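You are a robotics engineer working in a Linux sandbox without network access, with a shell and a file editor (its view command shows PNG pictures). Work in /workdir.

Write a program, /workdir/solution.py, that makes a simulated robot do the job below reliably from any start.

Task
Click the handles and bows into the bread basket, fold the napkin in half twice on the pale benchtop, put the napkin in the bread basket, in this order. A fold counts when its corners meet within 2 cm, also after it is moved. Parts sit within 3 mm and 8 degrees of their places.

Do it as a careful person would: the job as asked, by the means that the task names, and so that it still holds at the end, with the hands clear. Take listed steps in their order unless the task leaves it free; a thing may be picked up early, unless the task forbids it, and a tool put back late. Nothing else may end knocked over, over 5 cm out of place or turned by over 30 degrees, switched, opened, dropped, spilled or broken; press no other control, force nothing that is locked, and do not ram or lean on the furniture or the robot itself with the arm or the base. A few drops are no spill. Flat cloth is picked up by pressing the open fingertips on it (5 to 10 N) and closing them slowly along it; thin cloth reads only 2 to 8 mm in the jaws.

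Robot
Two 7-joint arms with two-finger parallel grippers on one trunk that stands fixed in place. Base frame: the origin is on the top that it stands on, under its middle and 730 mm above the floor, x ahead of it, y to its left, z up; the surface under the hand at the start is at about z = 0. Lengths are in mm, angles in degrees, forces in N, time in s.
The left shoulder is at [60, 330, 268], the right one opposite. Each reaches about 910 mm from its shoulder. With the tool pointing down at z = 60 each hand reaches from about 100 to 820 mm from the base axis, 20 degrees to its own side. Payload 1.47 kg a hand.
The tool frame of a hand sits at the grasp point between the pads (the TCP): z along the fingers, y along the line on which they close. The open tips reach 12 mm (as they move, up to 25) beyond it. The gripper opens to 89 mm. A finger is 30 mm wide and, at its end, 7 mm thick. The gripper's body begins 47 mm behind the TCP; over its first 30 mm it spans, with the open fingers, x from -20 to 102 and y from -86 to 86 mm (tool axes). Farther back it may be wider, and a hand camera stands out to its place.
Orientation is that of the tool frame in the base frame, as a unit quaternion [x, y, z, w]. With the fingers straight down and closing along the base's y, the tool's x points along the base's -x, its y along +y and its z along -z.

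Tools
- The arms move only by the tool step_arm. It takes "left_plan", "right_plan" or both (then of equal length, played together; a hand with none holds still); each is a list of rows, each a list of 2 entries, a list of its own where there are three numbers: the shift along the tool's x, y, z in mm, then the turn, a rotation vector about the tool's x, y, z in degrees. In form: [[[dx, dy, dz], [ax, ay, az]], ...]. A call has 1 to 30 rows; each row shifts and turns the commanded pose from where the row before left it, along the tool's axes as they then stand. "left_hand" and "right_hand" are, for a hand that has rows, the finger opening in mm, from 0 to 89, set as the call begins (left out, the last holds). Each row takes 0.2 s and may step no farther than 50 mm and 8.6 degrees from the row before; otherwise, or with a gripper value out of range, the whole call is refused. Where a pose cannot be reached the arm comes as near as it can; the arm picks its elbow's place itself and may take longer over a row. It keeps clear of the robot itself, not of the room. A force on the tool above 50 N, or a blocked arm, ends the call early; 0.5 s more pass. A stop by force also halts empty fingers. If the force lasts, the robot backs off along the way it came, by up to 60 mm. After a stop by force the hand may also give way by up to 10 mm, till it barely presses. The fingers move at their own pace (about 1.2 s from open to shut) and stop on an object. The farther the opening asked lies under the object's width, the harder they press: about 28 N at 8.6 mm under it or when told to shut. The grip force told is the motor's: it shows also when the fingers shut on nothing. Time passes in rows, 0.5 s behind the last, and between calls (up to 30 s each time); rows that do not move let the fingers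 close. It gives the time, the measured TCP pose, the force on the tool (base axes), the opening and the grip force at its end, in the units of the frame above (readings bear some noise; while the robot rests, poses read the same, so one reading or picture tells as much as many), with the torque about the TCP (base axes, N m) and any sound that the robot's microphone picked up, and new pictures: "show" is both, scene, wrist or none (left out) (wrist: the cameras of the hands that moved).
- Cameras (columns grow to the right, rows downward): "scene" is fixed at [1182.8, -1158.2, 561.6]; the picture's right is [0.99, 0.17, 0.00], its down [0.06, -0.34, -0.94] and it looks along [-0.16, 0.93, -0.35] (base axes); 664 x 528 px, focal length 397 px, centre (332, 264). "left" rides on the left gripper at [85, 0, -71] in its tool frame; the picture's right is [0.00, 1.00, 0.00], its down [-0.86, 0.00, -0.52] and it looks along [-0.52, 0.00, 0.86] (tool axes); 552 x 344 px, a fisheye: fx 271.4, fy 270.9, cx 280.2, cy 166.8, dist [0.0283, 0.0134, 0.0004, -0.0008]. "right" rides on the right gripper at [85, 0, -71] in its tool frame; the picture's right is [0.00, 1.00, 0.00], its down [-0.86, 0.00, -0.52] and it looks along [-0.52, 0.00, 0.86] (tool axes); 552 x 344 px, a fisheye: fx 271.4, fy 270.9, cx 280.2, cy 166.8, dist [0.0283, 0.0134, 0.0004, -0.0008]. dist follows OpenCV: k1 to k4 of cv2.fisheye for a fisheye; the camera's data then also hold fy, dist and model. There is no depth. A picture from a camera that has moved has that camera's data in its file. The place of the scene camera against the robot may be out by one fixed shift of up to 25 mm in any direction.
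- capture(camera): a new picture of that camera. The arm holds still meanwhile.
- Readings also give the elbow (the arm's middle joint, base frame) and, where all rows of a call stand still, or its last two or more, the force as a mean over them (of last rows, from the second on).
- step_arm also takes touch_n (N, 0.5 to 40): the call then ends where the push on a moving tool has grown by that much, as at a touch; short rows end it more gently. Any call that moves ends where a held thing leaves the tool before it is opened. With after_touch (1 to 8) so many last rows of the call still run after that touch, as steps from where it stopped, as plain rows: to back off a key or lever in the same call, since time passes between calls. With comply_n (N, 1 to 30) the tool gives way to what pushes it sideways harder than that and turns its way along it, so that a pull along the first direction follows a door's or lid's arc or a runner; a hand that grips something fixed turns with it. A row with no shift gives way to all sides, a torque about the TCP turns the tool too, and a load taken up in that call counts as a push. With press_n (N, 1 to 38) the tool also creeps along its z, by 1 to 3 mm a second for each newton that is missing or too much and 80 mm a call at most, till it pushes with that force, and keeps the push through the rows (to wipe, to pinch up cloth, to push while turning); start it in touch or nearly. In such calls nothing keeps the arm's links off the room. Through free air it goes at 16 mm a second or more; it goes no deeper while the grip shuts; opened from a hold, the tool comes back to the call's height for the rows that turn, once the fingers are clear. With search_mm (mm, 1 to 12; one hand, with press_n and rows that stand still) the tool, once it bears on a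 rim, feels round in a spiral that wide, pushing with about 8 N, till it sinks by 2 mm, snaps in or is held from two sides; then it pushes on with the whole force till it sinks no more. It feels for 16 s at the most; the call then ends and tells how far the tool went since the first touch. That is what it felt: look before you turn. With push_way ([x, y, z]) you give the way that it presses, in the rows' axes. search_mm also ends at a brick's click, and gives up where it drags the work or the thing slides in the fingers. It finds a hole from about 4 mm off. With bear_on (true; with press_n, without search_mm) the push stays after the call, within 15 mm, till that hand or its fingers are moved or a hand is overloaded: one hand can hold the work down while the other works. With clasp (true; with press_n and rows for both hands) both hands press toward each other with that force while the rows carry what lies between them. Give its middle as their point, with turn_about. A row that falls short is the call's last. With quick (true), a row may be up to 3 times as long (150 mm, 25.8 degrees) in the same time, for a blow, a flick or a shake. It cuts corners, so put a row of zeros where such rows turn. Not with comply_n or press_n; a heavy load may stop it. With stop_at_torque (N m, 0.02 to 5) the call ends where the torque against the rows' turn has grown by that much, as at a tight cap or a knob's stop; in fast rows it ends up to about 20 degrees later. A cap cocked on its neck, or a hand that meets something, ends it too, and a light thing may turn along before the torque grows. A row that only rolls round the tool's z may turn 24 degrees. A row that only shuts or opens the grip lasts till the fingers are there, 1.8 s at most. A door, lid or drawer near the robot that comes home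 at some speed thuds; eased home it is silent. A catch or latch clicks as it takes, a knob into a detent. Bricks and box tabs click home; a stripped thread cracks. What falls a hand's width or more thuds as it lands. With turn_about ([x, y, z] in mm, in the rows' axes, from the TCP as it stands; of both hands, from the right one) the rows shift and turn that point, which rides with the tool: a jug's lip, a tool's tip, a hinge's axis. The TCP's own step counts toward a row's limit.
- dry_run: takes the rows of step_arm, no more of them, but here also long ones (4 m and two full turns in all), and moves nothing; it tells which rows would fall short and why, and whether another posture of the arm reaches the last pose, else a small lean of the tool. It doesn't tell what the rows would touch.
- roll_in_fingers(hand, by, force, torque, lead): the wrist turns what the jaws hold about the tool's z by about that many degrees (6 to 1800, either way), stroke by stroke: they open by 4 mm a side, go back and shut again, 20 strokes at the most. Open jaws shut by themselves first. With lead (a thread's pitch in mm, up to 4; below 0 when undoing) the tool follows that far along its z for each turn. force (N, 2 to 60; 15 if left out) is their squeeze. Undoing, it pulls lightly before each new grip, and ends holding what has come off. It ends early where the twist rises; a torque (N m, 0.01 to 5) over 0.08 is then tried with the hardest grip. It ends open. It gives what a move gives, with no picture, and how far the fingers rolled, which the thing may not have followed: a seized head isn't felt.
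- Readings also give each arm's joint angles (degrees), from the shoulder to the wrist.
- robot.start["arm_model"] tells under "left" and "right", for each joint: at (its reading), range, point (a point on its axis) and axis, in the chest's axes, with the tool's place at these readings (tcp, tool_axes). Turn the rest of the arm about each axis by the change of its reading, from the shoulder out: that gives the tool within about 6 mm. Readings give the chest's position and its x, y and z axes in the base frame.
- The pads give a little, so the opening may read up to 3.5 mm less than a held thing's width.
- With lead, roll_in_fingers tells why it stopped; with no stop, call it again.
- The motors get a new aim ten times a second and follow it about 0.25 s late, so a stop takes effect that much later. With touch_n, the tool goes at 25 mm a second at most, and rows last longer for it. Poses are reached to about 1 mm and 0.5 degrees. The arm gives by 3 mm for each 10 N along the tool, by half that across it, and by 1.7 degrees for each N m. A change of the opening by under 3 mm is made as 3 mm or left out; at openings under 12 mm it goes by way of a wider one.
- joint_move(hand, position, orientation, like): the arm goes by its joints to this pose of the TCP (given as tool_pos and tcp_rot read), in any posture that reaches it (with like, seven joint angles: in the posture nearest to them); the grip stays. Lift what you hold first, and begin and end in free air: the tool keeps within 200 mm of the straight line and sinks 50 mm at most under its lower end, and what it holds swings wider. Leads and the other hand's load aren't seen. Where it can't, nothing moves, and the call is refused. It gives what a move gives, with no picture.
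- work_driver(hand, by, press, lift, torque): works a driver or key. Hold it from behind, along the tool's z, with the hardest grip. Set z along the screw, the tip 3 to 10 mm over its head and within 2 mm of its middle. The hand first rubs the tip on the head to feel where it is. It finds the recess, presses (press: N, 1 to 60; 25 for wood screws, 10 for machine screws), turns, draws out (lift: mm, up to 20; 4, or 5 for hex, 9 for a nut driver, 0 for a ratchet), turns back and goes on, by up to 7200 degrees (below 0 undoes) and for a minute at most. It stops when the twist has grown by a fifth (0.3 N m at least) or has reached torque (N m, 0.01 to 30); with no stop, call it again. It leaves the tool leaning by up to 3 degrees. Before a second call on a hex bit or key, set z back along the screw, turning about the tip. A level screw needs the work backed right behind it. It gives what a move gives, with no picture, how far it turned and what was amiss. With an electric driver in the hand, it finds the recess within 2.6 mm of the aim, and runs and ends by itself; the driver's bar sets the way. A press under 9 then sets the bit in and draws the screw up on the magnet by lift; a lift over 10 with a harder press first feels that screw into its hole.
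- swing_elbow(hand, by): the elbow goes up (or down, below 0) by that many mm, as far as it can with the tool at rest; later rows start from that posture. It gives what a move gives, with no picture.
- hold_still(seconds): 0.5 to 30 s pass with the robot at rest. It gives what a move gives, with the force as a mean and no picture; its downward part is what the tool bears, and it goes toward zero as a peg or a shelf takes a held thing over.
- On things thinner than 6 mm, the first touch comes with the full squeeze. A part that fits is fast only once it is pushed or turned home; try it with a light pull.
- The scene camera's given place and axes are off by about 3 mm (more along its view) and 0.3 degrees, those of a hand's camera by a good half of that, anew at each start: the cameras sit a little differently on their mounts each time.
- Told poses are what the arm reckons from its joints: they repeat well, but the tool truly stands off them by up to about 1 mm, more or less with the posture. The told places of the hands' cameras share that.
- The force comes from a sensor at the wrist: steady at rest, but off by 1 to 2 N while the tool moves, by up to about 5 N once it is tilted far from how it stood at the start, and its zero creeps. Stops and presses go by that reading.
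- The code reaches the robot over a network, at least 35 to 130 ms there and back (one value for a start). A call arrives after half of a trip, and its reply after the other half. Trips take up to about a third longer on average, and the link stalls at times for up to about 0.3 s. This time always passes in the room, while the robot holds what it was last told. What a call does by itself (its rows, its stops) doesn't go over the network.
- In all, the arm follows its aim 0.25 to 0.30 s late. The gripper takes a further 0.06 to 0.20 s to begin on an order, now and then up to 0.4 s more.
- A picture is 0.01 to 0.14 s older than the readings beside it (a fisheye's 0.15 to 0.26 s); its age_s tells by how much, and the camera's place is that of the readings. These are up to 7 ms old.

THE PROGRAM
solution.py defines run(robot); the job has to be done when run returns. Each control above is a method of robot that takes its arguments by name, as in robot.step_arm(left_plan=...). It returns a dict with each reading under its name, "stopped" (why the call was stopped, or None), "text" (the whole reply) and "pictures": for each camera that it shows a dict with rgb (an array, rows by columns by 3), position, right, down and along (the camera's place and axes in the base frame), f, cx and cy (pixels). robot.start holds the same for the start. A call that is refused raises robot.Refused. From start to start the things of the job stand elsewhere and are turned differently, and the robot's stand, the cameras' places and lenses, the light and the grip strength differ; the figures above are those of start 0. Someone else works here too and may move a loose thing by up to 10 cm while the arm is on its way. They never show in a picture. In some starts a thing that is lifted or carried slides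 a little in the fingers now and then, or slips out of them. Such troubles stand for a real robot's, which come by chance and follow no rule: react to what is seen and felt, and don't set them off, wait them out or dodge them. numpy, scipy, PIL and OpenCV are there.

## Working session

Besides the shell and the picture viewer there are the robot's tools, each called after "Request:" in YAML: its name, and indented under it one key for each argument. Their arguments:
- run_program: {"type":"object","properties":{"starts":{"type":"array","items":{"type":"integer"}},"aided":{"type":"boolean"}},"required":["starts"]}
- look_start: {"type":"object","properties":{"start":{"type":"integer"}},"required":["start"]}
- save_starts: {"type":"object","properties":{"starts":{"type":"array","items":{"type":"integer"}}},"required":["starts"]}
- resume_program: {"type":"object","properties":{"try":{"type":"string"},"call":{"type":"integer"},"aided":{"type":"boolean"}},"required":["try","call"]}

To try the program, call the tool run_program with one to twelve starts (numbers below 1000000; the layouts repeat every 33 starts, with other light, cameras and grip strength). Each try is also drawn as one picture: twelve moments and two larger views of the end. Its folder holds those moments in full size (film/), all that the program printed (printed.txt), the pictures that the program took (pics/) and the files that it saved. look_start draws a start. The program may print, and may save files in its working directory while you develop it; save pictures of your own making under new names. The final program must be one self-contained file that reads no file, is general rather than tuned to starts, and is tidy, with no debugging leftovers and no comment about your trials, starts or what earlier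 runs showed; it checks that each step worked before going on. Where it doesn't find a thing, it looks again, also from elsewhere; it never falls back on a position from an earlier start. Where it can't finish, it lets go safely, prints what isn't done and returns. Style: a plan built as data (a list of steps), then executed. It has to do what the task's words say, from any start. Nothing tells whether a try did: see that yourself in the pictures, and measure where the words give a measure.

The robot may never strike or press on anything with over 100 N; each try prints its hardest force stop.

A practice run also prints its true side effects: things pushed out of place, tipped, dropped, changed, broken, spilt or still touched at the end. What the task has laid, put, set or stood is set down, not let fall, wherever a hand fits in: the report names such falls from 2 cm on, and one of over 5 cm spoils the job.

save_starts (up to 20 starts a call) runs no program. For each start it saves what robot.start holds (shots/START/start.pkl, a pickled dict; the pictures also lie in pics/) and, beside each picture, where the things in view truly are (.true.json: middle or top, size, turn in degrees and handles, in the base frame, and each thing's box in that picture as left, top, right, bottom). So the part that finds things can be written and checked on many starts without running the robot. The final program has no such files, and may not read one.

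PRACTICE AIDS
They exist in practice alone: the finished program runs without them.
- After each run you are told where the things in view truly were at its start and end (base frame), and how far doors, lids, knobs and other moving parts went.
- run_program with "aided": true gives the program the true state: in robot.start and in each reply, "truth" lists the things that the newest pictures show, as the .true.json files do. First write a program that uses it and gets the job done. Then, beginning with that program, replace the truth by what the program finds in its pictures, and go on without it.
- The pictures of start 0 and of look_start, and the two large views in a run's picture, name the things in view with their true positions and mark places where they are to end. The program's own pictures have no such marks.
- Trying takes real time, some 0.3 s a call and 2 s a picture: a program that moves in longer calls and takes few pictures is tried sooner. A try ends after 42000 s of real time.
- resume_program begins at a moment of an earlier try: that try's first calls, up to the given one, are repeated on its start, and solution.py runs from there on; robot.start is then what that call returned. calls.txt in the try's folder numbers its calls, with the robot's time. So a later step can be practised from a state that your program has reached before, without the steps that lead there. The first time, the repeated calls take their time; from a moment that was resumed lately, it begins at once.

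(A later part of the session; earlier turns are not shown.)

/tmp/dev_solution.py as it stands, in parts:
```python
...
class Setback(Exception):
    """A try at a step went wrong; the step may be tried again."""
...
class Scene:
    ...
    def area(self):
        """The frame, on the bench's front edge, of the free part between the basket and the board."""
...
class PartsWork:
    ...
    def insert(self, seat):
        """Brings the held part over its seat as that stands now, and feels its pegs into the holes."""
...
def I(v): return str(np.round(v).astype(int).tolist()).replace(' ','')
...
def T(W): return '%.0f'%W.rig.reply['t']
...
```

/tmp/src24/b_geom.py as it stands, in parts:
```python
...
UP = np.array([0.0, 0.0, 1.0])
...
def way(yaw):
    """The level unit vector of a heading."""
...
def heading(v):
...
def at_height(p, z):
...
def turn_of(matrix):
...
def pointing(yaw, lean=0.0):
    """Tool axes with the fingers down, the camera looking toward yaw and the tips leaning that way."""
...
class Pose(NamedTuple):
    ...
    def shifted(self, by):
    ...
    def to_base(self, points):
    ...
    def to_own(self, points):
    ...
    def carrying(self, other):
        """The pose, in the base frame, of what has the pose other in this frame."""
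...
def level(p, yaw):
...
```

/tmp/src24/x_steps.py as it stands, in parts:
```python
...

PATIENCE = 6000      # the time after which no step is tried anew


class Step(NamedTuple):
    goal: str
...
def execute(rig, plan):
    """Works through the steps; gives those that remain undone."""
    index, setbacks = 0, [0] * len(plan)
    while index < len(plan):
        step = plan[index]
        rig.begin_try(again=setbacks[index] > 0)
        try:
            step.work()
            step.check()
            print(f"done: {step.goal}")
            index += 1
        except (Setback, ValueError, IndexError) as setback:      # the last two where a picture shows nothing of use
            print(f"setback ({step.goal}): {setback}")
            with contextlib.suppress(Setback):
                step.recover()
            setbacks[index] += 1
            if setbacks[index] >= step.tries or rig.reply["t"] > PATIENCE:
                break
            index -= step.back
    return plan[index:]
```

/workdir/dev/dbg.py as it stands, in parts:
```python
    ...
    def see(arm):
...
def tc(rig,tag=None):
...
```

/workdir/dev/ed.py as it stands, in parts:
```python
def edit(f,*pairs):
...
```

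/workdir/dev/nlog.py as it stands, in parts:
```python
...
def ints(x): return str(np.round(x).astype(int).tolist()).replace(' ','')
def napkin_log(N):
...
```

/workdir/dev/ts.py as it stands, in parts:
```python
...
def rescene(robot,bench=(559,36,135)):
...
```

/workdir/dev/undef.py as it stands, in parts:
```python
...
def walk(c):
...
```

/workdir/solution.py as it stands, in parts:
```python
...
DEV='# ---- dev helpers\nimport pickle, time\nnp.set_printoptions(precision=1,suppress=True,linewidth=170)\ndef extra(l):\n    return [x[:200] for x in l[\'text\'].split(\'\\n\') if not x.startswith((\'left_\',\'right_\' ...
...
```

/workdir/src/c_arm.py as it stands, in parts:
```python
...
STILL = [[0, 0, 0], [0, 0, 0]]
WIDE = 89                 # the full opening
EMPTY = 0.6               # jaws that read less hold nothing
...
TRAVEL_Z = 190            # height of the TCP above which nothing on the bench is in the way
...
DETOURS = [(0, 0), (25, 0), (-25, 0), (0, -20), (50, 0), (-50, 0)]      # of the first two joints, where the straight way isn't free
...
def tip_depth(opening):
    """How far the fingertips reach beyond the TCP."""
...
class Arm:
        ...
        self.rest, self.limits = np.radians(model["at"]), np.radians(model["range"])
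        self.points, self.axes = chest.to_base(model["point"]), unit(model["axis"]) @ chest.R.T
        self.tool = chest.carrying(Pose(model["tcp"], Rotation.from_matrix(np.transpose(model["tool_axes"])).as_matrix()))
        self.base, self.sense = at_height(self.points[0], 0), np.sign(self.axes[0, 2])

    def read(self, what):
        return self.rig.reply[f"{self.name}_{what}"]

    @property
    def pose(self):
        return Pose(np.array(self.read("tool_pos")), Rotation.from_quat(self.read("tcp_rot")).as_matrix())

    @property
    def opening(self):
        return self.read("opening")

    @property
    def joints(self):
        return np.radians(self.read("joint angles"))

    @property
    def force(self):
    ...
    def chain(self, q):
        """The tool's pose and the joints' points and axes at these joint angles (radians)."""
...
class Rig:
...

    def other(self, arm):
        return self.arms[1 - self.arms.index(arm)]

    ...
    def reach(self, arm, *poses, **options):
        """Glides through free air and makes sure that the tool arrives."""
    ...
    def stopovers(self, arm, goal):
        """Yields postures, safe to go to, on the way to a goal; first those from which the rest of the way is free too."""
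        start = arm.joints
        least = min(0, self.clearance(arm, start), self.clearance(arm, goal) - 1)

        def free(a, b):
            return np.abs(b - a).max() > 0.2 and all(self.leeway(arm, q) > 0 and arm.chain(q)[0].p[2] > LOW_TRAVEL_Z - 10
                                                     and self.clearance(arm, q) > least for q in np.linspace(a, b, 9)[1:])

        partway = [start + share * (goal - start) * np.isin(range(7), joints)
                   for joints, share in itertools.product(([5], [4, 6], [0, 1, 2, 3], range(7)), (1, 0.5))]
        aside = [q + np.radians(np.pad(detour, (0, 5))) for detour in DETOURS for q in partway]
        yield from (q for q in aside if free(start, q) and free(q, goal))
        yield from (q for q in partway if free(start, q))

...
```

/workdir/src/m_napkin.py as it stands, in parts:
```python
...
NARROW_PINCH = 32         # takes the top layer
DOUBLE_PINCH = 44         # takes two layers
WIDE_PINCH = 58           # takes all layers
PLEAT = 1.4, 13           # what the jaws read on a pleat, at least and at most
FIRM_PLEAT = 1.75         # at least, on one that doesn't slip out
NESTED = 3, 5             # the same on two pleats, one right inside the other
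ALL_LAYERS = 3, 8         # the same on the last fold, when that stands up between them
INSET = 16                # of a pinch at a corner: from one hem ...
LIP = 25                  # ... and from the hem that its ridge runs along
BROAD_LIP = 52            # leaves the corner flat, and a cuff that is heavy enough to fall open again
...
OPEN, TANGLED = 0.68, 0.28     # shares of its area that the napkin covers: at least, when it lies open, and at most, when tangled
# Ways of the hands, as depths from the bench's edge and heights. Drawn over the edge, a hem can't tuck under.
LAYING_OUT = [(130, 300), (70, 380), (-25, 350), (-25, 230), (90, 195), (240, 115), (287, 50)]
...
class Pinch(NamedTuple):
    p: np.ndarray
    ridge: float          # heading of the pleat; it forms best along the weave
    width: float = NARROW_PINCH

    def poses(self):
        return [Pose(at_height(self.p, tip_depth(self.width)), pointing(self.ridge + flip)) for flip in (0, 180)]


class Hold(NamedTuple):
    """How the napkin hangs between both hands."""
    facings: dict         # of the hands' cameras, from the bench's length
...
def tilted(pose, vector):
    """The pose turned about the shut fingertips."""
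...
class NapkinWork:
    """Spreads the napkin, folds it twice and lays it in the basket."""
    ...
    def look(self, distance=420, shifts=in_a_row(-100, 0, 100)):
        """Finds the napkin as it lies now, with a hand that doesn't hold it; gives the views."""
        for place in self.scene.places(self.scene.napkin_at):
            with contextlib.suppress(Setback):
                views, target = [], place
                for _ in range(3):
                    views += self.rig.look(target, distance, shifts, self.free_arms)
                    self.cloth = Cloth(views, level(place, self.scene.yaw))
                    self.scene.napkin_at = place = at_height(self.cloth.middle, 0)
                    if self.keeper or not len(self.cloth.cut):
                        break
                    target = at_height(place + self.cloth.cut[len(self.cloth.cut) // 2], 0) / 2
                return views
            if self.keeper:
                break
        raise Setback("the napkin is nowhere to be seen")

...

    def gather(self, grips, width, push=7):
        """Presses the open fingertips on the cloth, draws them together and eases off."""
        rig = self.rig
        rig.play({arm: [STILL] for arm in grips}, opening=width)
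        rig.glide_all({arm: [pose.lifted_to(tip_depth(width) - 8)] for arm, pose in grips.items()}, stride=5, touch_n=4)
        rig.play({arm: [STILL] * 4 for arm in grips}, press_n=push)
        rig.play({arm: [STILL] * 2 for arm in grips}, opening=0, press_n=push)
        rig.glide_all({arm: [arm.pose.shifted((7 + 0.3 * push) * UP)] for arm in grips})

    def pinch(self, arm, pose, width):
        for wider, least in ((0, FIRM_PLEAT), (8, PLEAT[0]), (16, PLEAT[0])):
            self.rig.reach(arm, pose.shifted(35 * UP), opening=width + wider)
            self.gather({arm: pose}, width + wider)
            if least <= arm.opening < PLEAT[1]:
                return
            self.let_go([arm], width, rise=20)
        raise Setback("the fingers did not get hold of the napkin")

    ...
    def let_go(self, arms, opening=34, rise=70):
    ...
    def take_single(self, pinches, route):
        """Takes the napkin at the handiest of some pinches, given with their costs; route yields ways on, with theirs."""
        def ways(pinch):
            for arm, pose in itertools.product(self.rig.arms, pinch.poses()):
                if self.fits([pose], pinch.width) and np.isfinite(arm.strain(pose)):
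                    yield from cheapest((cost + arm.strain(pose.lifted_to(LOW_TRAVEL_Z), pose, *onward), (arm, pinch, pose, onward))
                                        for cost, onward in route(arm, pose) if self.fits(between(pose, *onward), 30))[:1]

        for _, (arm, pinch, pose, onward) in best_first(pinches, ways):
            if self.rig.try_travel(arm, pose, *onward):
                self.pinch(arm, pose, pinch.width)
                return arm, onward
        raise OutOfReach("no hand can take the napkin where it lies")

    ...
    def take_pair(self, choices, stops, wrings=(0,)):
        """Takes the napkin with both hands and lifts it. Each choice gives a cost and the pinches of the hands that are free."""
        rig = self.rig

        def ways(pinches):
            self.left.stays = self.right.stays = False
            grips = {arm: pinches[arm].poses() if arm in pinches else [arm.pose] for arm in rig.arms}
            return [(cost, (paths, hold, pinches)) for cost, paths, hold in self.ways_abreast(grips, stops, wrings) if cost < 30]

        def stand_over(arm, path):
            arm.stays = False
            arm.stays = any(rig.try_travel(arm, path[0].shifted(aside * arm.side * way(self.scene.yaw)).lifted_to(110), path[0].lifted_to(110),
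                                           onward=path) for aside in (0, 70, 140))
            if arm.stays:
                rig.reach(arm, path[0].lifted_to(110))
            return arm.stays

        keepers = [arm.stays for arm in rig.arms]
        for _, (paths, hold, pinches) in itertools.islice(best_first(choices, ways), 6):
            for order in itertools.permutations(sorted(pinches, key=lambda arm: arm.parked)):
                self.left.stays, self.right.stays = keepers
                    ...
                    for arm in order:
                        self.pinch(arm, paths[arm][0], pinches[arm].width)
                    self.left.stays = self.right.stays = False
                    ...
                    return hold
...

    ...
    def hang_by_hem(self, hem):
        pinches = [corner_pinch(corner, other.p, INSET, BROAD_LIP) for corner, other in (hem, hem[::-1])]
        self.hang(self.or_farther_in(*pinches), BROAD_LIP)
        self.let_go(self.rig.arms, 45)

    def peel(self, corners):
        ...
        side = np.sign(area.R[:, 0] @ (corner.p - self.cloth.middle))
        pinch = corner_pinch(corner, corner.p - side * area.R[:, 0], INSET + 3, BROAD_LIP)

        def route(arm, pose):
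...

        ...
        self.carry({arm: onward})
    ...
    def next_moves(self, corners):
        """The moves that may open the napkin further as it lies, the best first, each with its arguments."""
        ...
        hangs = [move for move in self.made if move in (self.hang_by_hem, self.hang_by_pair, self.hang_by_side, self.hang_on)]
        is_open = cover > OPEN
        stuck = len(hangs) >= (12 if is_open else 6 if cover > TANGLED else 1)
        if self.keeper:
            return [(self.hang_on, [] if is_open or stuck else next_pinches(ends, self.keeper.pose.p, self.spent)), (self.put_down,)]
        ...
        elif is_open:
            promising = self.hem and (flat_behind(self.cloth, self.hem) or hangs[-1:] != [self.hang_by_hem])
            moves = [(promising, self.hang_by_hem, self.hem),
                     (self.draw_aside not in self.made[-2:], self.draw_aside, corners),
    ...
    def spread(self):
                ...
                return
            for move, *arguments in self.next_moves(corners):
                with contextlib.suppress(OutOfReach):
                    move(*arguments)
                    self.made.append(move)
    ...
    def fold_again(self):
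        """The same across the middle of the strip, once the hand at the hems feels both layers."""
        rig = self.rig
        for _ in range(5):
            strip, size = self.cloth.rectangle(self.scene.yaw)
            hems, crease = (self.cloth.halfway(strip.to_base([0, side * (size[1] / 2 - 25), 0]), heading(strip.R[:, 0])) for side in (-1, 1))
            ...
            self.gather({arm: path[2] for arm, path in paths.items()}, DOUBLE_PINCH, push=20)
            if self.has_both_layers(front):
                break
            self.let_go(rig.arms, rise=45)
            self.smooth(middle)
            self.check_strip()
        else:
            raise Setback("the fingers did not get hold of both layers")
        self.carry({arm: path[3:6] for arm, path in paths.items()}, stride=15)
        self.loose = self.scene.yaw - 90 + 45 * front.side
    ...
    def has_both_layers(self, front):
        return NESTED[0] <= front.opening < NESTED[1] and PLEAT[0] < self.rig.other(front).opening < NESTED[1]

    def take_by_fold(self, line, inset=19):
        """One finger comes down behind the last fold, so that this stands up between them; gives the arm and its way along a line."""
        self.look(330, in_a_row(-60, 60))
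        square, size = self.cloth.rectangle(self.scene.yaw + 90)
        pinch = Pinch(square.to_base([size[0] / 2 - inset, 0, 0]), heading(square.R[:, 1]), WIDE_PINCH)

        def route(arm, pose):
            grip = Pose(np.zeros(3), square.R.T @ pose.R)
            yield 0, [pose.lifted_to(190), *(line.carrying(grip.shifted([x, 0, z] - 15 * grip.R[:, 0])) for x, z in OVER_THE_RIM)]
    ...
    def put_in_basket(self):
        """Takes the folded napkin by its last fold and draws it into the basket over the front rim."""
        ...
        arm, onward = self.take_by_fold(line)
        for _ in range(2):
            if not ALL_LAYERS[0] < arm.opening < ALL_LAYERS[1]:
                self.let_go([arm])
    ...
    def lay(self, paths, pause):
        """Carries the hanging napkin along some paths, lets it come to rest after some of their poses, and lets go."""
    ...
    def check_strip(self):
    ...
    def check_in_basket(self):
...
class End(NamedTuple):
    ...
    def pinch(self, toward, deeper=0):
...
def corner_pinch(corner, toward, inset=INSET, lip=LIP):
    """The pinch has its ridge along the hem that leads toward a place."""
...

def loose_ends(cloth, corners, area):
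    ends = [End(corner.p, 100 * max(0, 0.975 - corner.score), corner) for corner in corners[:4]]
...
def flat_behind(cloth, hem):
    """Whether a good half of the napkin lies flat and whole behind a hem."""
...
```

View /tmp/ck.png

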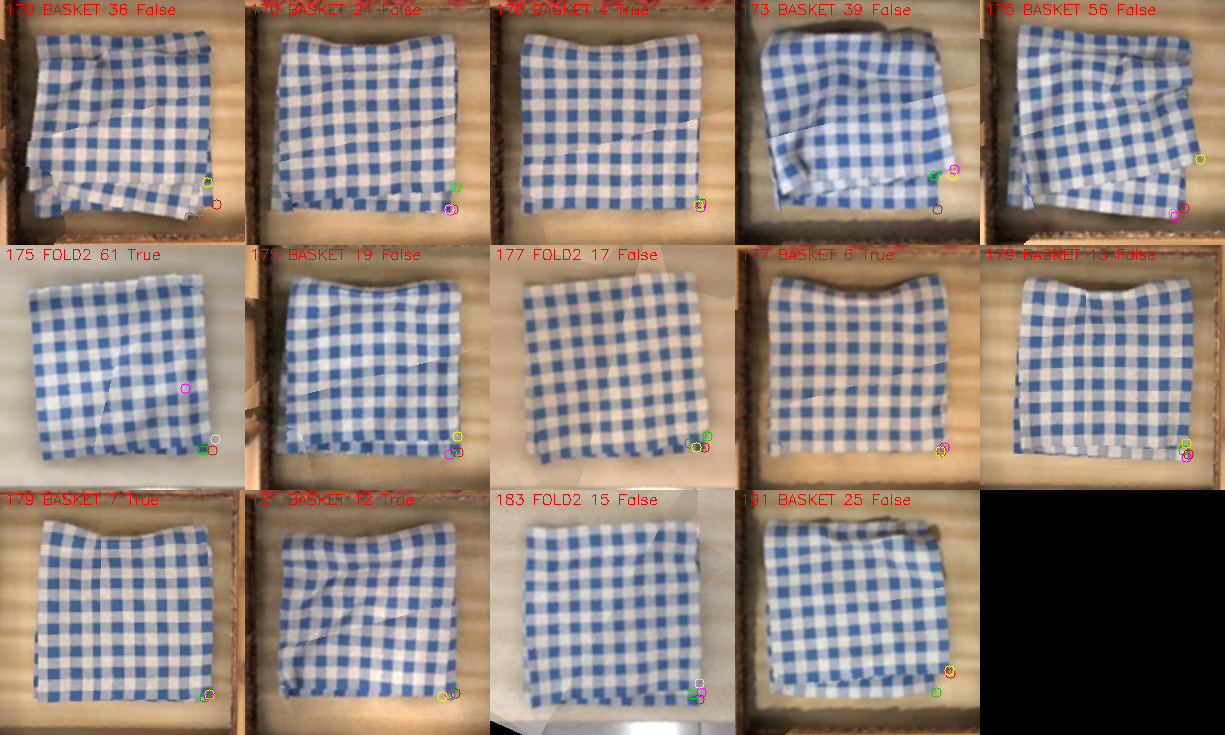

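```bash
cd /workdir; rm -rf dev/src25; cp -r src dev/src25; python3 - <<'P'
import sys; sys.path.insert(0,'dev')
from ed import edit
edit('src/m_napkin.py',
("""FIRM_PLEAT = 1.75         # at least, on one that doesn't slip out
NESTED = 3, 5             # the same on two pleats, one right inside the other
ALL_LAYERS = 3, 8         # the same on the last fold, when that stands up between them
""","""NESTED = 3, 5             # the same on two pleats, one right inside the other
CREASED = 2.15, 5         # the same on a pleat across the first fold
ALL_LAYERS = 4.1, 10      # the same on the last fold, when that stands up between them
"""),
("""# Ways of the hands, as depths""","""# How much wider each try at a pinch is, and what the jaws have to read at least.
FIRMLY = (0, 1.75), (8, PLEAT[0]), (16, PLEAT[0])
LIGHTLY = (0, PLEAT[0]), (0, PLEAT[0]), (8, PLEAT[0])      # where layers beneath are to stay behind
# Ways of the hands, as depths"""),
("""    width: float = NARROW_PINCH

    def poses(self):
        return [Pose(at_height(self.p, tip_depth(self.width)), pointing(self.ridge + flip)) for flip in (0, 180)]
""","""    width: float = NARROW_PINCH
    lean: float = 0       # of the hand, about the pleat
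    tries: tuple = FIRMLY

    def poses(self):
        return [tilted(Pose(at_height(self.p, tip_depth(self.width)), pointing(self.ridge + flip)), self.lean * way(self.ridge))
                for flip in (0, 180)]
"""),
("""    def pinch(self, arm, pose, width):
        for wider, least in ((0, FIRM_PLEAT), (8, PLEAT[0]), (16, PLEAT[0])):
            self.rig.reach(arm, pose.shifted(35 * UP), opening=width + wider)
            self.gather({arm: pose}, width + wider)
            if least <= arm.opening < PLEAT[1]:
                return
            self.let_go([arm], width, rise=20)
""","""    def pinch(self, arm, pose, pinch):
        for wider, least in pinch.tries:
            self.rig.reach(arm, pose.shifted(35 * UP), opening=pinch.width + wider)
            self.gather({arm: pose}, pinch.width + wider)
            if least <= arm.opening < PLEAT[1]:
                return
            self.let_go([arm], pinch.width, rise=20)
"""),
("self.pinch(arm, pose, pinch.width)","self.pinch(arm, pose, pinch)"),
("self.pinch(arm, paths[arm][0], pinches[arm].width)","self.pinch(arm, paths[arm][0], pinches[arm])"),
("""        pinches = [corner_pinch(corner, other.p, INSET, BROAD_LIP) for corner, other in (hem, hem[::-1])]
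""","""        pinches = [corner_pinch(corner, other.p, INSET, BROAD_LIP) if self.loose is None else top_pinch(corner, other.p)
                   for corner, other in (hem, hem[::-1])]
"""),
("""        pinch = corner_pinch(corner, corner.p - side * area.R[:, 0], INSET + 3, BROAD_LIP)
""","""        pinch = top_pinch(corner, corner.p - side * area.R[:, 0])
"""),
("""def loose_ends(cloth""","""def top_pinch(corner, toward):
    \"\"\"At a corner of the folded napkin; the fingers keep off the hems, so that they touch the top layer only.\"\"\"
    return corner_pinch(corner, toward, INSET + 10, BROAD_LIP)._replace(tries=LIGHTLY)


def loose_ends(cloth"""),
("""        for _ in range(5):
            strip, size""","""        for _ in range(3):
            strip, size"""),
("""NESTED[1] and PLEAT[0] < self.rig.other(front).opening < NESTED[1]""","""NESTED[1] and CREASED[0] < self.rig.other(front).opening < CREASED[1]"""),
("""    def take_by_fold(self, line, inset=19):
        \"\"\"One finger comes down behind the last fold,""","""    def take_by_fold(self, line, inset=19, lean=5):
        \"\"\"One finger bears on the bench behind the last fold,"""),
("heading(square.R[:, 1]), WIDE_PINCH)","heading(square.R[:, 1]), WIDE_PINCH, lean)"),
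("grip = Pose(np.zeros(3), square.R.T @ pose.R)","grip = Pose(np.zeros(3), square.R.T @ pointing(heading(-pose.R[:, 0])))"),
)
edit('src/c_arm.py',
("""        aside = [q + np.radians(np.pad(detour, (0, 5))) for detour in DETOURS for q in partway]
""","""        aside = [q + np.radians(np.pad(detour, (0, 5))) for detour in DETOURS for q in partway]
        aside.sort(key=lambda q: max(arm.chain(q)[0].p[2], 2 * TRAVEL_Z))
"""))
P
cat > dev/t3.py <<'E'
@guarded
def run(robot):
    rig,sc=rescene(robot,(472.49, -228.17, 89.75)); N=NapkinWork(sc); napkin_log(N); del N.lay; sc.basket=rig.bench.carrying(level([320.3,218.5,0],0.23)); sc.napkin_at=rig.bench.to_base([0,95,0]); N.loose=sc.yaw-45
    f=N.take_by_fold; N.take_by_fold=lambda line: f(line,*I.pop(0))
    N.put_in_basket(); N.check_in_basket(); print('accepted')
E
echo "I=[(10,5),(19,5),(19,5)]" > /tmp/i.py; ./mk.sh dev/dbg.py dev/ts.py dev/nlog.py dev/t3.py /tmp/i.py; grep -n "def pointing" -A6 src/b_geom.py; python3 - <<'P'
exec(open('/workdir/dev/off.py').read())
sq=level([0,0,0],30)
for P in Pinch(np.zeros(3),heading(sq.R[:,1]),58,5).poses(): print(sq.to_own(P.to_base([[0,29,21.5],[0,-29,21.5]])).round(1).tolist(), np.round(turn_of(P.R.T@pointing(heading(-P.R[:,0])))))
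P
timeout 200 python3 dev/mocknap.py 0 14 | cut -c1-330
```

```text
checked
55:def pointing(yaw, lean=0.0):
56-    """Tool axes with the fingers down, the camera looking toward yaw and the tips leaning that way."""
57-    return turn([0, 0, yaw]) @ turn([0, 180 - lean, 0])
58-
59-
60-class Pose(NamedTuple):
61-    p: np.ndarray
[[-28.6, -0.0, 2.5], [29.2, 0.0, -2.6]] [ 5.  0. -0.]
[[29.2, 0.0, -2.6], [-28.6, -0.0, 2.5]] [-5. -0. -0.]
layout 0 [hold 274 [0, 0]]  hem ok c0 s40 [hold 262 [0, 0]]  fold1 ok c0 s42 [hold 264 [0, 0]]  unfold1 ok c0 s42 [front left [180, 0] 6.1] [front left [180, 0] 6.1]  fold2 ok c1 s63 loose -45 [hold 150 [90, 90]]  unfold2 ok c0 s43  basket ok c0 s60['right']  dangle ok c1 s28
layout 14 [hold 274 [0, 0]]  hem ok c0 s40 [hold 262 [0, 0]]  fold1 ok c0 s42 [hold 264 [0, 0]]  unfold1 ok c0 s42 [front right [225, 0] 10.0] [front right [225, 0] 10.0]  fold2 ok c5 s63 loose -135 [hold 150 [-90, 0]]  unfold2 ok c0 s42  basket ok c0 s60['left']  dangle ok c1 s29
```

Request:
resume_program:
  try: "129_start113"
  call: 268
  aided: true

```text
start 113: the program ran to its end; ended at 604 s after 65 calls; force stops 0; side effects: none; picture: runs/137_start113/film.png
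truly, at the start (base frame, mm): rope handle middle [344.0, -665.0, 44.0], turned 103.0 degrees; rope handle middle [333.0, -616.0, 44.0], turned 103.0 degrees; twine bow middle [238.0, -565.0, 14.0], turned -91.0 degrees; twine bow middle [249.0, -427.0, 10.0], turned -38.0 degrees; twine bow middle [326.0, -432.0, 19.0], turned 169.0 degrees; napkin middle [72.0, -180.0, 13.0], its own corners [[213.0, -233.0, 9.0], [148.0, -230.0, 1.0], [-28.0, -67.0, 1.0], [51.0, -247.0, 1.0]], 30% lying open; pale benchtop top [70.0, -220.0, 0.0], turned 90.0 degrees; bread basket top [255.0, 90.0, 5.0], turned 90.0 degrees; lantern foot middle [-215.0, -665.0, 83.0], turned 90.0 degrees; bread basket middle [255.0, 90.0, 23.0], turned 90.0 degrees; handle board middle [319.0, -558.0, 11.0], turned 103.0 degrees; dyed twine ball middle [-275.0, -785.0, 34.0], turned -50.0 degrees; wound flower pot middle [-215.0, -515.0, 38.0], turned 90.0 degrees
truly, at the end (base frame, mm): rope handle middle [344.0, -665.0, 44.0], turned 103.0 degrees; rope handle middle [333.0, -616.0, 44.0], turned 103.0 degrees; twine bow middle [238.0, -565.0, 14.0], turned -91.0 degrees; twine bow middle [249.0, -427.0, 10.0], turned -38.0 degrees; twine bow middle [326.0, -432.0, 19.0], turned 169.0 degrees; napkin middle [265.0, 108.0, 9.0], its own corners [[339.0, 183.0, 6.0], [342.0, 179.0, 6.0], [345.0, 183.0, 7.0], [331.0, 183.0, 9.0]], 25% lying open; pale benchtop top [70.0, -220.0, 0.0], turned 90.0 degrees; bread basket top [255.0, 90.0, 5.0], turned 90.0 degrees; bread basket middle [255.0, 90.0, 23.0], turned 90.0 degrees
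  NAP t512 n2 [[95,25,1],[90,24,1],[98,20,2],[93,21,3]] d[5,6,5,9,5,5] area 0.27 rect [162,160]
   pinch 58 [('l', 'c1:165', '[9,168]', 3.1)]
   let go [('l', 3.1, 5)]
  NAP t537 n4 [[94,31,1],[89,29,1],[97,26,2],[92,28,3]] d[5,6,4,9,4,5] area 0.27 rect [161,160]
   pinch 58 [('l', 'c1:158', '[11,166]', 2.7)]
   let go [('l', 2.7, 5)]
  NAP t560 n6 [[95,35,1],[90,34,1],[98,30,1],[95,39,3]] d[5,6,4,9,7,10] area 0.27 rect [161,159]
   pinch 58 [('l', 'c3:156', '[13,171]', 2.3)]
   let go [('l', 2.3, 0)]
  NAP t604 n8 [[411,135,6],[407,132,6],[411,129,7],[411,143,9]] d[5,6,9,5,12,14] area 0.27 rect [159,160]
EXC Setback('the top layer is wrinkled or falls short of the others') [('run', 168), ('check_in_basket', 2336), ('check_shape', 2326)]
```

```bash
cd /workdir; cut -c1-170 runs/137_start113/printed.txt | tail -14
```

```text
  NAP t512 n2 [[95,25,1],[90,24,1],[98,20,2],[93,21,3]] d[5,6,5,9,5,5] area 0.27 rect [162,160]
   pinch 58 [('l', 'c1:165', '[9,168]', 3.1)]
   let go [('l', 3.1, 5)]
  NAP t537 n4 [[94,31,1],[89,29,1],[97,26,2],[92,28,3]] d[5,6,4,9,4,5] area 0.27 rect [161,160]
   pinch 58 [('l', 'c1:158', '[11,166]', 2.7)]
   let go [('l', 2.7, 5)]
  NAP t560 n6 [[95,35,1],[90,34,1],[98,30,1],[95,39,3]] d[5,6,4,9,7,10] area 0.27 rect [161,159]
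   pinch 58 [('l', 'c3:156', '[13,171]', 2.3)]
   let go [('l', 2.3, 0)]
  NAP t604 n8 [[411,135,6],[407,132,6],[411,129,7],[411,143,9]] d[5,6,9,5,12,14] area 0.27 rect [159,160]
EXC Setback('the top layer is wrinkled or falls short of the others') [('run', 168), ('check_in_basket', 2336), ('check_shape', 2326)]
```

```bash
cd /workdir; python3 - <<'P'
import sys; sys.path.insert(0,'dev')
from ed import edit
edit('src/m_napkin.py',
("""    lean: float = 0       # of the hand, about the pleat
""",""),
("""        return [tilted(Pose(at_height(self.p, tip_depth(self.width)), pointing(self.ridge + flip)), self.lean * way(self.ridge))
                for flip in (0, 180)]
""","""        return [Pose(at_height(self.p, tip_depth(self.width)), pointing(self.ridge + flip)) for flip in (0, 180)]
"""),
("""    def take_by_fold(self, line, inset=19, lean=5):
        \"\"\"One finger bears on the bench behind the last fold,""","""    def take_by_fold(self, line, inset=19, width=WIDE_PINCH):
        \"\"\"One finger comes down behind the last fold,"""),
("heading(square.R[:, 1]), WIDE_PINCH, lean)","heading(square.R[:, 1]), width)"),
("grip = Pose(np.zeros(3), square.R.T @ pointing(heading(-pose.R[:, 0])))","grip = Pose(np.zeros(3), square.R.T @ pose.R)"))
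P
cat > dev/t4.py <<'E'
@guarded
def run(robot):
    rig,sc=rescene(robot,(472.49, -228.17, 89.75)); N=NapkinWork(sc); napkin_log(N); del N.lay; sc.basket=rig.bench.carrying(level([320.3,218.5,0],0.23)); sc.napkin_at=rig.bench.to_base([0,95,0]); N.loose=sc.yaw-45
    g=N.gather; line=sc.basket.carrying(level([0,0,0],90))
    for k,(inset,width,push) in enumerate(I):
        N.gather=lambda grips,w: g(grips,w,push)
        print('VAR',inset,width,push); arm,onward=N.take_by_fold(line,inset,width); rig.see(arm); print('   held',ints(rig.bench.to_own(tc(rig))))
        if k<len(I)-1: N.let_go([arm])
    sc.napkin_at=line.p; N.lay({arm:onward},3); N.check_in_basket(); print('accepted')
E
echo "I=[(22,68,7)]" > /tmp/i.py; ./mk.sh dev/dbg.py dev/ts.py dev/nlog.py dev/t4.py /tmp/i.py
```

```text
checked
```

Request:
resume_program:
  try: "129_start113"
  call: 268
  aided: true

```text
start 113: the program ran to its end; ended at 557 s after 30 calls; force stops 0; side effects: none; picture: runs/138_start113/film.png
truly, at the start (base frame, mm): rope handle middle [344.0, -665.0, 44.0], turned 103.0 degrees; rope handle middle [333.0, -616.0, 44.0], turned 103.0 degrees; twine bow middle [238.0, -565.0, 14.0], turned -91.0 degrees; twine bow middle [249.0, -427.0, 10.0], turned -38.0 degrees; twine bow middle [326.0, -432.0, 19.0], turned 169.0 degrees; napkin middle [72.0, -180.0, 13.0], its own corners [[213.0, -233.0, 9.0], [148.0, -230.0, 1.0], [-28.0, -67.0, 1.0], [51.0, -247.0, 1.0]], 30% lying open; pale benchtop top [70.0, -220.0, 0.0], turned 90.0 degrees; bread basket top [255.0, 90.0, 5.0], turned 90.0 degrees; lantern foot middle [-215.0, -665.0, 83.0], turned 90.0 degrees; bread basket middle [255.0, 90.0, 23.0], turned 90.0 degrees; handle board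 middle [319.0, -558.0, 11.0], turned 103.0 degrees; dyed twine ball middle [-275.0, -785.0, 34.0], turned -50.0 degrees; wound flower pot middle [-215.0, -515.0, 38.0], turned 90.0 degrees
truly, at the end (base frame, mm): rope handle middle [344.0, -665.0, 44.0], turned 103.0 degrees; rope handle middle [333.0, -616.0, 44.0], turned 103.0 degrees; twine bow middle [238.0, -565.0, 14.0], turned -91.0 degrees; twine bow middle [249.0, -427.0, 10.0], turned -38.0 degrees; twine bow middle [326.0, -432.0, 19.0], turned 169.0 degrees; napkin middle [246.0, 111.0, 8.0], its own corners [[326.0, 181.0, 6.0], [321.0, 178.0, 7.0], [322.0, 186.0, 7.0], [322.0, 180.0, 8.0]], 25% lying open; pale benchtop top [70.0, -220.0, 0.0], turned 90.0 degrees; bread basket top [255.0, 90.0, 5.0], turned 90.0 degrees; bread basket middle [255.0, 90.0, 23.0], turned 90.0 degrees
VAR 22 68 7
  NAP t512 n2 [[95,25,1],[90,24,1],[98,20,2],[93,21,3]] d[5,6,5,9,5,5] area 0.27 rect [163,160]
   pinch 68 [('l', 'c1:153', '[9,153]', 5.1)]
   held [[90,45,1],[86,44,1],[94,40,2],[88,41,3]]
   let go [('l', 5.1, 0)]
  NAP t557 n5 [[409,148,6],[406,153,7],[414,152,7],[408,152,8]] d[6,6,5,8,2,6] area 0.27 rect [161,159]
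accepted
```

```bash
cd /workdir; cut -c1-170 runs/138_start113/printed.txt | tail -14; echo "I=[(10,58,16),(19,58,16)]" > /tmp/i.py; ./mk.sh dev/dbg.py dev/ts.py dev/nlog.py dev/t4.py /tmp/i.py
```

```text
VAR 22 68 7
  NAP t512 n2 [[95,25,1],[90,24,1],[98,20,2],[93,21,3]] d[5,6,5,9,5,5] area 0.27 rect [163,160]
   pinch 68 [('l', 'c1:153', '[9,153]', 5.1)]
   held [[90,45,1],[86,44,1],[94,40,2],[88,41,3]]
   let go [('l', 5.1, 0)]
  NAP t557 n5 [[409,148,6],[406,153,7],[414,152,7],[408,152,8]] d[6,6,5,8,2,6] area 0.27 rect [161,159]
accepted
checked
```

Request:
resume_program:
  try: "129_start113"
  call: 268
  aided: true

```text
start 113: the program ran to its end; ended at 584 s after 48 calls; force stops 0; side effects: none; picture: runs/139_start113/film.png
truly, at the start (base frame, mm): rope handle middle [344.0, -665.0, 44.0], turned 103.0 degrees; rope handle middle [333.0, -616.0, 44.0], turned 103.0 degrees; twine bow middle [238.0, -565.0, 14.0], turned -91.0 degrees; twine bow middle [249.0, -427.0, 10.0], turned -38.0 degrees; twine bow middle [326.0, -432.0, 19.0], turned 169.0 degrees; napkin middle [72.0, -180.0, 13.0], its own corners [[213.0, -233.0, 9.0], [148.0, -230.0, 1.0], [-28.0, -67.0, 1.0], [51.0, -247.0, 1.0]], 30% lying open; pale benchtop top [70.0, -220.0, 0.0], turned 90.0 degrees; bread basket top [255.0, 90.0, 5.0], turned 90.0 degrees; lantern foot middle [-215.0, -665.0, 83.0], turned 90.0 degrees; bread basket middle [255.0, 90.0, 23.0], turned 90.0 degrees; handle board middle [319.0, -558.0, 11.0], turned 103.0 degrees; dyed twine ball middle [-275.0, -785.0, 34.0], turned -50.0 degrees; wound flower pot middle [-215.0, -515.0, 38.0], turned 90.0 degrees
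truly, at the end (base frame, mm): rope handle middle [344.0, -665.0, 44.0], turned 103.0 degrees; rope handle middle [333.0, -616.0, 44.0], turned 103.0 degrees; twine bow middle [238.0, -565.0, 14.0], turned -91.0 degrees; twine bow middle [249.0, -427.0, 10.0], turned -38.0 degrees; twine bow middle [326.0, -432.0, 19.0], turned 169.0 degrees; napkin middle [248.0, 109.0, 8.0], its own corners [[326.0, 181.0, 6.0], [322.0, 177.0, 7.0], [325.0, 185.0, 7.0], [325.0, 179.0, 8.0]], 25% lying open; pale benchtop top [70.0, -220.0, 0.0], turned 90.0 degrees; bread basket top [255.0, 90.0, 5.0], turned 90.0 degrees; bread basket middle [255.0, 90.0, 23.0], turned 90.0 degrees
VAR 10 58 16
  NAP t514 n2 [[95,25,1],[90,24,1],[98,20,2],[93,21,3]] d[5,6,5,9,5,5] area 0.27 rect [163,160]
   pinch 58 [('l', 'c1:163', '[7,165]', 6.6)]
   held [[89,51,1],[85,50,1],[93,47,2],[87,48,3]]
   let go [('l', 6.6, 0)]
VAR 19 58 16
  NAP t539 n5 [[93,41,1],[88,40,1],[96,37,2],[91,38,3]] d[5,5,4,9,4,5] area 0.26 rect [162,159]
   pinch 58 [('l', 'c1:155', '[8,173]', 6.2)]
   held [[85,59,1],[80,58,1],[88,55,2],[83,56,3]]
   let go [('l', 6.2, 0)]
  NAP t584 n8 [[409,148,6],[405,152,7],[413,149,7],[407,149,8]] d[6,4,3,9,4,6] area 0.27 rect [160,160]
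accepted
```

```bash
cd /workdir; cut -c1-170 runs/139_start113/printed.txt | tail -14
```

```text
VAR 10 58 16
  NAP t514 n2 [[95,25,1],[90,24,1],[98,20,2],[93,21,3]] d[5,6,5,9,5,5] area 0.27 rect [163,160]
   pinch 58 [('l', 'c1:163', '[7,165]', 6.6)]
   held [[89,51,1],[85,50,1],[93,47,2],[87,48,3]]
   let go [('l', 6.6, 0)]
VAR 19 58 16
  NAP t539 n5 [[93,41,1],[88,40,1],[96,37,2],[91,38,3]] d[5,5,4,9,4,5] area 0.26 rect [162,159]
   pinch 58 [('l', 'c1:155', '[8,173]', 6.2)]
   held [[85,59,1],[80,58,1],[88,55,2],[83,56,3]]
   let go [('l', 6.2, 0)]
  NAP t584 n8 [[409,148,6],[405,152,7],[413,149,7],[407,149,8]] d[6,4,3,9,4,6] area 0.27 rect [160,160]
accepted
```

```bash
cd /workdir; python3 - <<'P'
import sys; sys.path.insert(0,'dev')
from ed import edit
edit('src/m_napkin.py',
("""    tries: tuple = FIRMLY
""","""    push: float = 7       # the harder, the more the layers beneath go along
    tries: tuple = FIRMLY
"""),
("WIDE_PINCH = 58 ","WIDE_PINCH = 60 "),
("def gather(self, grips, width, push=7):","def gather(self, grips, width, push):"),
("self.gather({arm: pose}, pinch.width + wider)","self.gather({arm: pose}, pinch.width + wider, pinch.push)"),
("def take_by_fold(self, line, inset=19, width=WIDE_PINCH):","def take_by_fold(self, line):"),
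("size[0] / 2 - inset, 0, 0]), heading(square.R[:, 1]), width)","size[0] / 2 - 18, 0, 0]), heading(square.R[:, 1]), WIDE_PINCH, push=16)"),
("""        for _ in range(2):
            if not ALL_LAYERS""","""        for _ in range(3):
            if not ALL_LAYERS"""),
("._replace(tries=LIGHTLY)","._replace(push=5, tries=LIGHTLY)"))
P
sed -n '/BASKET/,$p' runs/136_start191/log.txt | grep -E "area 0\.[789]|seen|==" | grep -A2 "area" | grep -v -E "^--|put_down" | sed -E 's/ d\[[0-9,]*\]//; s/ n[0-9]+ / /; s/rect.*//' | tr -s ' ' | tr -d "'" | tr '\n' ' ' | sed 's/NAP/\n/g' | grep seen | cut -c1-200
```

```text
 t2068 [[149,283,1],[-98,284,4],[-189,67,5],[116,31,1]] area 0.87   seen [(c2:1, 0.98), (c3:3, 0.98), (c0:22, 0.92), (c1:43, 0.91)] (310, True, True)  == hang_by_hem  
 t2139 [[150,26,1],[-138,47,28],[-156,224,7],[142,234,2]] area 0.83   seen [(c0:3, 0.96), (c2:56, 0.95), (c3:50, 0.93)] None  == hang_by_pair  
 t2227 [[140,289,1],[-119,256,23],[-204,57,1],[103,30,1]] area 0.91   seen [(c2:3, 0.98), (c3:4, 0.98), (c0:26, 0.94)] (312, True, True)  == hang_by_hem  
 t2307 [[151,39,1],[-150,37,22],[-180,229,4],[124,221,2]] area 0.83   seen [(c0:2, 0.97), (c3:65, 0.94), (c2:51, 0.93), (c1:4, 0.92)] None  == hang_by_pair  
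 t2390 [[153,316,1],[174,60,20],[5,31,3],[-61,313,10]] area 0.76   seen [(c0:12, 0.93), (c1:4, 0.93), (c2:65, 0.92)] None  == hang_by_pair  
 t2469 [[154,42,1],[122,267,12],[-54,290,20],[-56,33,1]] area 0.75   seen [(c0:4, 0.97), (c3:51, 0.93), (c1:40, 0.92), (c2:62, 0.91)] None  == hang_by_pair  
 t2562 [[139,289,17],[131,23,6],[-71,30,4],[-77,279,13]] area 0.81   seen [(c1:1, 0.97), (c0:21, 0.95), (c2:53, 0.94), (c3:51, 0.91), (c1:39, 0.9)] None  == draw_aside  
 t2608 [[153,282,18],[152,18,1],[-49,18,5],[-64,265,13]] area 0.80   seen [(c1:1, 0.97), (c0:18, 0.92)] None  == hang_by_pair  
 t2691 [[-88,85,22],[104,-1,1],[141,311,5],[-105,294,8]] area 0.77   seen [(c2:2, 0.97), (c1:2, 0.95), (c0:50, 0.89)] None  == draw_aside  
 t2739 [[-38,50,6],[149,6,1],[151,316,5],[-116,277,1]] area 0.81   seen [(c2:2, 0.98), (c1:1, 0.96), (c0:66, 0.93)] None  == hang_by_pair  
 t2829 [[164,25,1],[156,328,1],[-145,310,1],[-147,31,5]] area 0.96   seen [(c3:2, 0.96), (c0:2, 0.96), (c2:15, 0.93), (c1:2, 0.92)] (311, True, True)  == hang_by_hem  
 t2891 [[164,239,1],[166,30,6],[-141,16,3],[-142,230,15]] area 0.89   seen [(c2:5, 0.97), (c0:50, 0.97), (c1:3, 0.94), (c3:46, 0.93)] (310, False, True)  == dangle 
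```

```bash
cd /workdir; python3 - <<'P'
import sys; sys.path.insert(0,'dev')
from ed import edit
edit('src/m_napkin.py',
("._replace(push=5, tries=LIGHTLY)","._replace(tries=LIGHTLY)"),
("""        is_open = cover > OPEN
        stuck = len(hangs) >= (12 if is_open else 6 if cover > TANGLED else 1)
""","""        is_open, is_flat = cover > OPEN, self.hem and flat_behind(self.cloth, self.hem)
        stuck = len(hangs) >= (20 if is_flat else 12 if is_open else 6 if cover > TANGLED else 1)
"""),
("""            promising = self.hem and (flat_behind(self.cloth, self.hem) or hangs[-1:] != [self.hang_by_hem])
""","""            promising = is_flat or self.hem and hangs[-1:] != [self.hang_by_hem]
"""),
("""                return
            for move, *arguments in self.next_moves(corners):
""","""                return
            if self.rig.is_late:
                break
            for move, *arguments in self.next_moves(corners):
"""),
("""        \"\"\"The same across the middle of the strip, once the hand at the hems feels both layers.\"\"\"
        rig = self.rig
        for _ in range(3):
""","""        \"\"\"The same across the middle of the strip; the hands take it anew if they don't feel both layers.\"\"\"
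        rig = self.rig
        for tries_left in (2, 1, 0):
"""),
("""            if self.has_both_layers(front):
""","""            if self.has_both_layers(front) or not tries_left:
"""),
("""            self.check_strip()
        else:
            raise Setback("the fingers did not get hold of both layers")
""","""            self.check_strip()
"""))
edit('src/x_steps.py',
("""PATIENCE = 6000      # the time after which no step is tried anew


""",""),
("""rig.reply["t"] > PATIENCE""","rig.is_late"))
edit('src/c_arm.py',
("""WIDE = 89  ""","""PATIENCE = 4100           # the time after which nothing is tried anew
WIDE = 89  """),
("""    def other(self, arm):
""","""    @property
    def is_late(self):
        return self.reply["t"] > PATIENCE

    def other(self, arm):
"""))
P
./mk.sh dev/dbg.py; (timeout 250 python3 dev/mocknap.py 0 17 20 | cut -c1-400; timeout 100 python3 /tmp/mg8.py | tail -12 | cut -c1-200) & (timeout 250 python3 dev/mockspread.py 0 2>&1 | tail -8 | cut -c1-250); wait; head -5 src/x_steps.py
```

```text
checked
Traceback (most recent call last):
  File "/workdir/dev/mockspread.py", line 17, in <module>
    for a in eval(sys.argv[1]): one(*a)
             ~~~~^^^^^^^^^^^^^
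TypeError: 'int' object is not iterable
layout 0 [hold 274 [0, 0]]  hem ok c0 s40 [hold 262 [0, 0]]  fold1 ok c0 s42 [hold 264 [0, 0]]  unfold1 ok c0 s42 [front left [180, 0] 6.1] [front left [180, 0] 6.1]  fold2 ok c1 s63 loose -45 [hold 150 [90, 90]]  unfold2 ok c0 s43  basket ok c0 s74['right']  dangle ok c1 s28
layout 17 [hold 274 [-180, -180]]  hem ok c0 s40 [hold 262 [0, -180]]  fold1 ok c0 s42 [hold 264 [-180, -180]]  unfold1 ok c0 s42 [front left [180, -45] 8.6] [front left [180, -45] 8.6]  fold2 ok c3 s62 loose -45  unfold2 SETBACK no hand can take the napkin where it lies c0 s0  basket ok c0 s71['left']  dangle ok c1 s29
layout 20 [hold 274 [0, -180]]  hem ok c0 s40 [hold 262 [0, -180]]  fold1 ok c0 s42 [hold 264 [0, -180]]  unfold1 ok c0 s42 [front right [225, 0] 8.8] [front right [225, 0] 8.8]  fold2 ok c4 s63 loose -135 [hold 150 [-90, 0]]  unfold2 ok c0 s42  basket ok c0 s74['right']  dangle ok c1 s28
   hanging not in truth
   landed not in truth
   let go [('l', 4, 0), ('r', 4, 0)]
  fold2 ok c1 s37   pinch 32 [('r', '?', '[56,70]', 4)]
   pinch 32 [('l', '?', '[56,70]', 4)]
   pair span 150 [90, 90] [4, 4]
   taut 150>161 [4, 4]
   hung span 155 [4, 4] t159
   let go [('l', 4, 0), ('r', 4, 0)]
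   == put_down
   == peel
  peel ok c0 s43
# ---------------------------------------------------------------- the plan

class Step(NamedTuple):
    goal: str
    work: Callable        # does the step
```

```bash
cd /workdir; sed -n 1,17p dev/mockspread.py | cut -c1-200 | grep -n "def one"; ./mk.sh; python3 - <<'P'
import ast,re,collections
s=open('/workdir/solution.py').read(); t=ast.parse(s)
names=[n.name for n in ast.walk(t) if isinstance(n,(ast.FunctionDef,ast.ClassDef))]+[x.id for n in t.body if isinstance(n,ast.Assign) for g in n.targets for x in ast.walk(g) if isinstance(x,ast.Name)]
W=collections.Counter(re.findall(r'\w+',s))
print('unused',[n for n in names if W[n]<2]); print('lines',s.count('\n'),'longest',max(map(len,s.split('\n'))))
print([l.strip()[:110] for l in s.split('\n') if re.search(r'print\(|open\(|pickle|truth|debug|trial|TODO|start \d|DEV',l)])
P
head -14 solution.py; timeout 200 python3 dev/mockspread.py "[('136',191,2891),('136',188,1429)]" 2>&1 | tail -6 | cut -c1-200
```

```text
4:def one(run,s,k=0,folded=False):
checked
unused ['run']
lines 2478 longest 148
['print(f"done: {step.goal}")', 'print(f"setback ({step.goal}): {setback}")', 'print("not done: " + "; ".join(step.goal for step in undone))']
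"""Clicks the handles and bows into the bread basket, folds the napkin twice and lays it in.

Lengths are in mm, angles in degrees, forces in N; places are in the robot's base frame.
"""
import contextlib
import functools
import itertools
from typing import Callable, NamedTuple

import cv2
import numpy as np
from scipy import cluster, ndimage, optimize
from scipy.spatial.transform import Rotation

    for a in eval(sys.argv[1]): one(*a)
                                ~~~^^^^
  File "/workdir/dev/mockspread.py", line 6, in one
    ls=entries(run,s,states(run,s)[k][1]); rig.bench=scene.area=Pose(*ls[0]['bench']); rig.truth=ls[-1]['truth']; c=tc(rig)
                     ~~~~~~~~~~~~~^^^
IndexError: list index out of range
```

```bash
cd /workdir; timeout 250 python3 dev/mockspread.py "[('136',191,-6),('136',191,-7),('136',191,1),('136',188,8,True)]" 2>&1 | grep -v -E "pinch|let go|taut|pair|hung" | tail -12 | cut -c1-200; ./mk.sh; cp solution.py dev/final_a.py; md5sum solution.py
```

```text
checked
1fb89562727e67791c53b395817bd869  solution.py
```

```bash
cd /workdir; timeout 250 python3 dev/mockspread.py "[('136',191,-6),('136',191,-7),('136',191,1)]" 2>&1 | grep -o -E "== \w+|Error.*|Traceback|SETBACK.*" | tr '\n' ' ' | cut -c1-400; md5sum solution.py
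```

```text
1fb89562727e67791c53b395817bd869  solution.py
```

```bash
cd /workdir; timeout 250 python3 dev/mockspread.py "[('136',191,-6),('136',191,-7),('136',191,1)]" 2>&1 | cut -c1-260 | tail -4; echo rc $?
```

```text
191 -6 cover 0.26 c2:4/0.98 None ['no hang_by_pair', 'r c1:44', 'draw_out'] cpu 0.8
191 -7 cover 0.31 c2:38/0.91 c0:53/0.90 None ['no hang_by_pair', 'l c0:24', 'draw_out'] cpu 0.7
191 1 cover 0.25 c3:2/0.98 c1:4/0.89 None ['l c1:26', 'r c3:28', 'hang_by_pair'] cpu 0.9
rc 0
```

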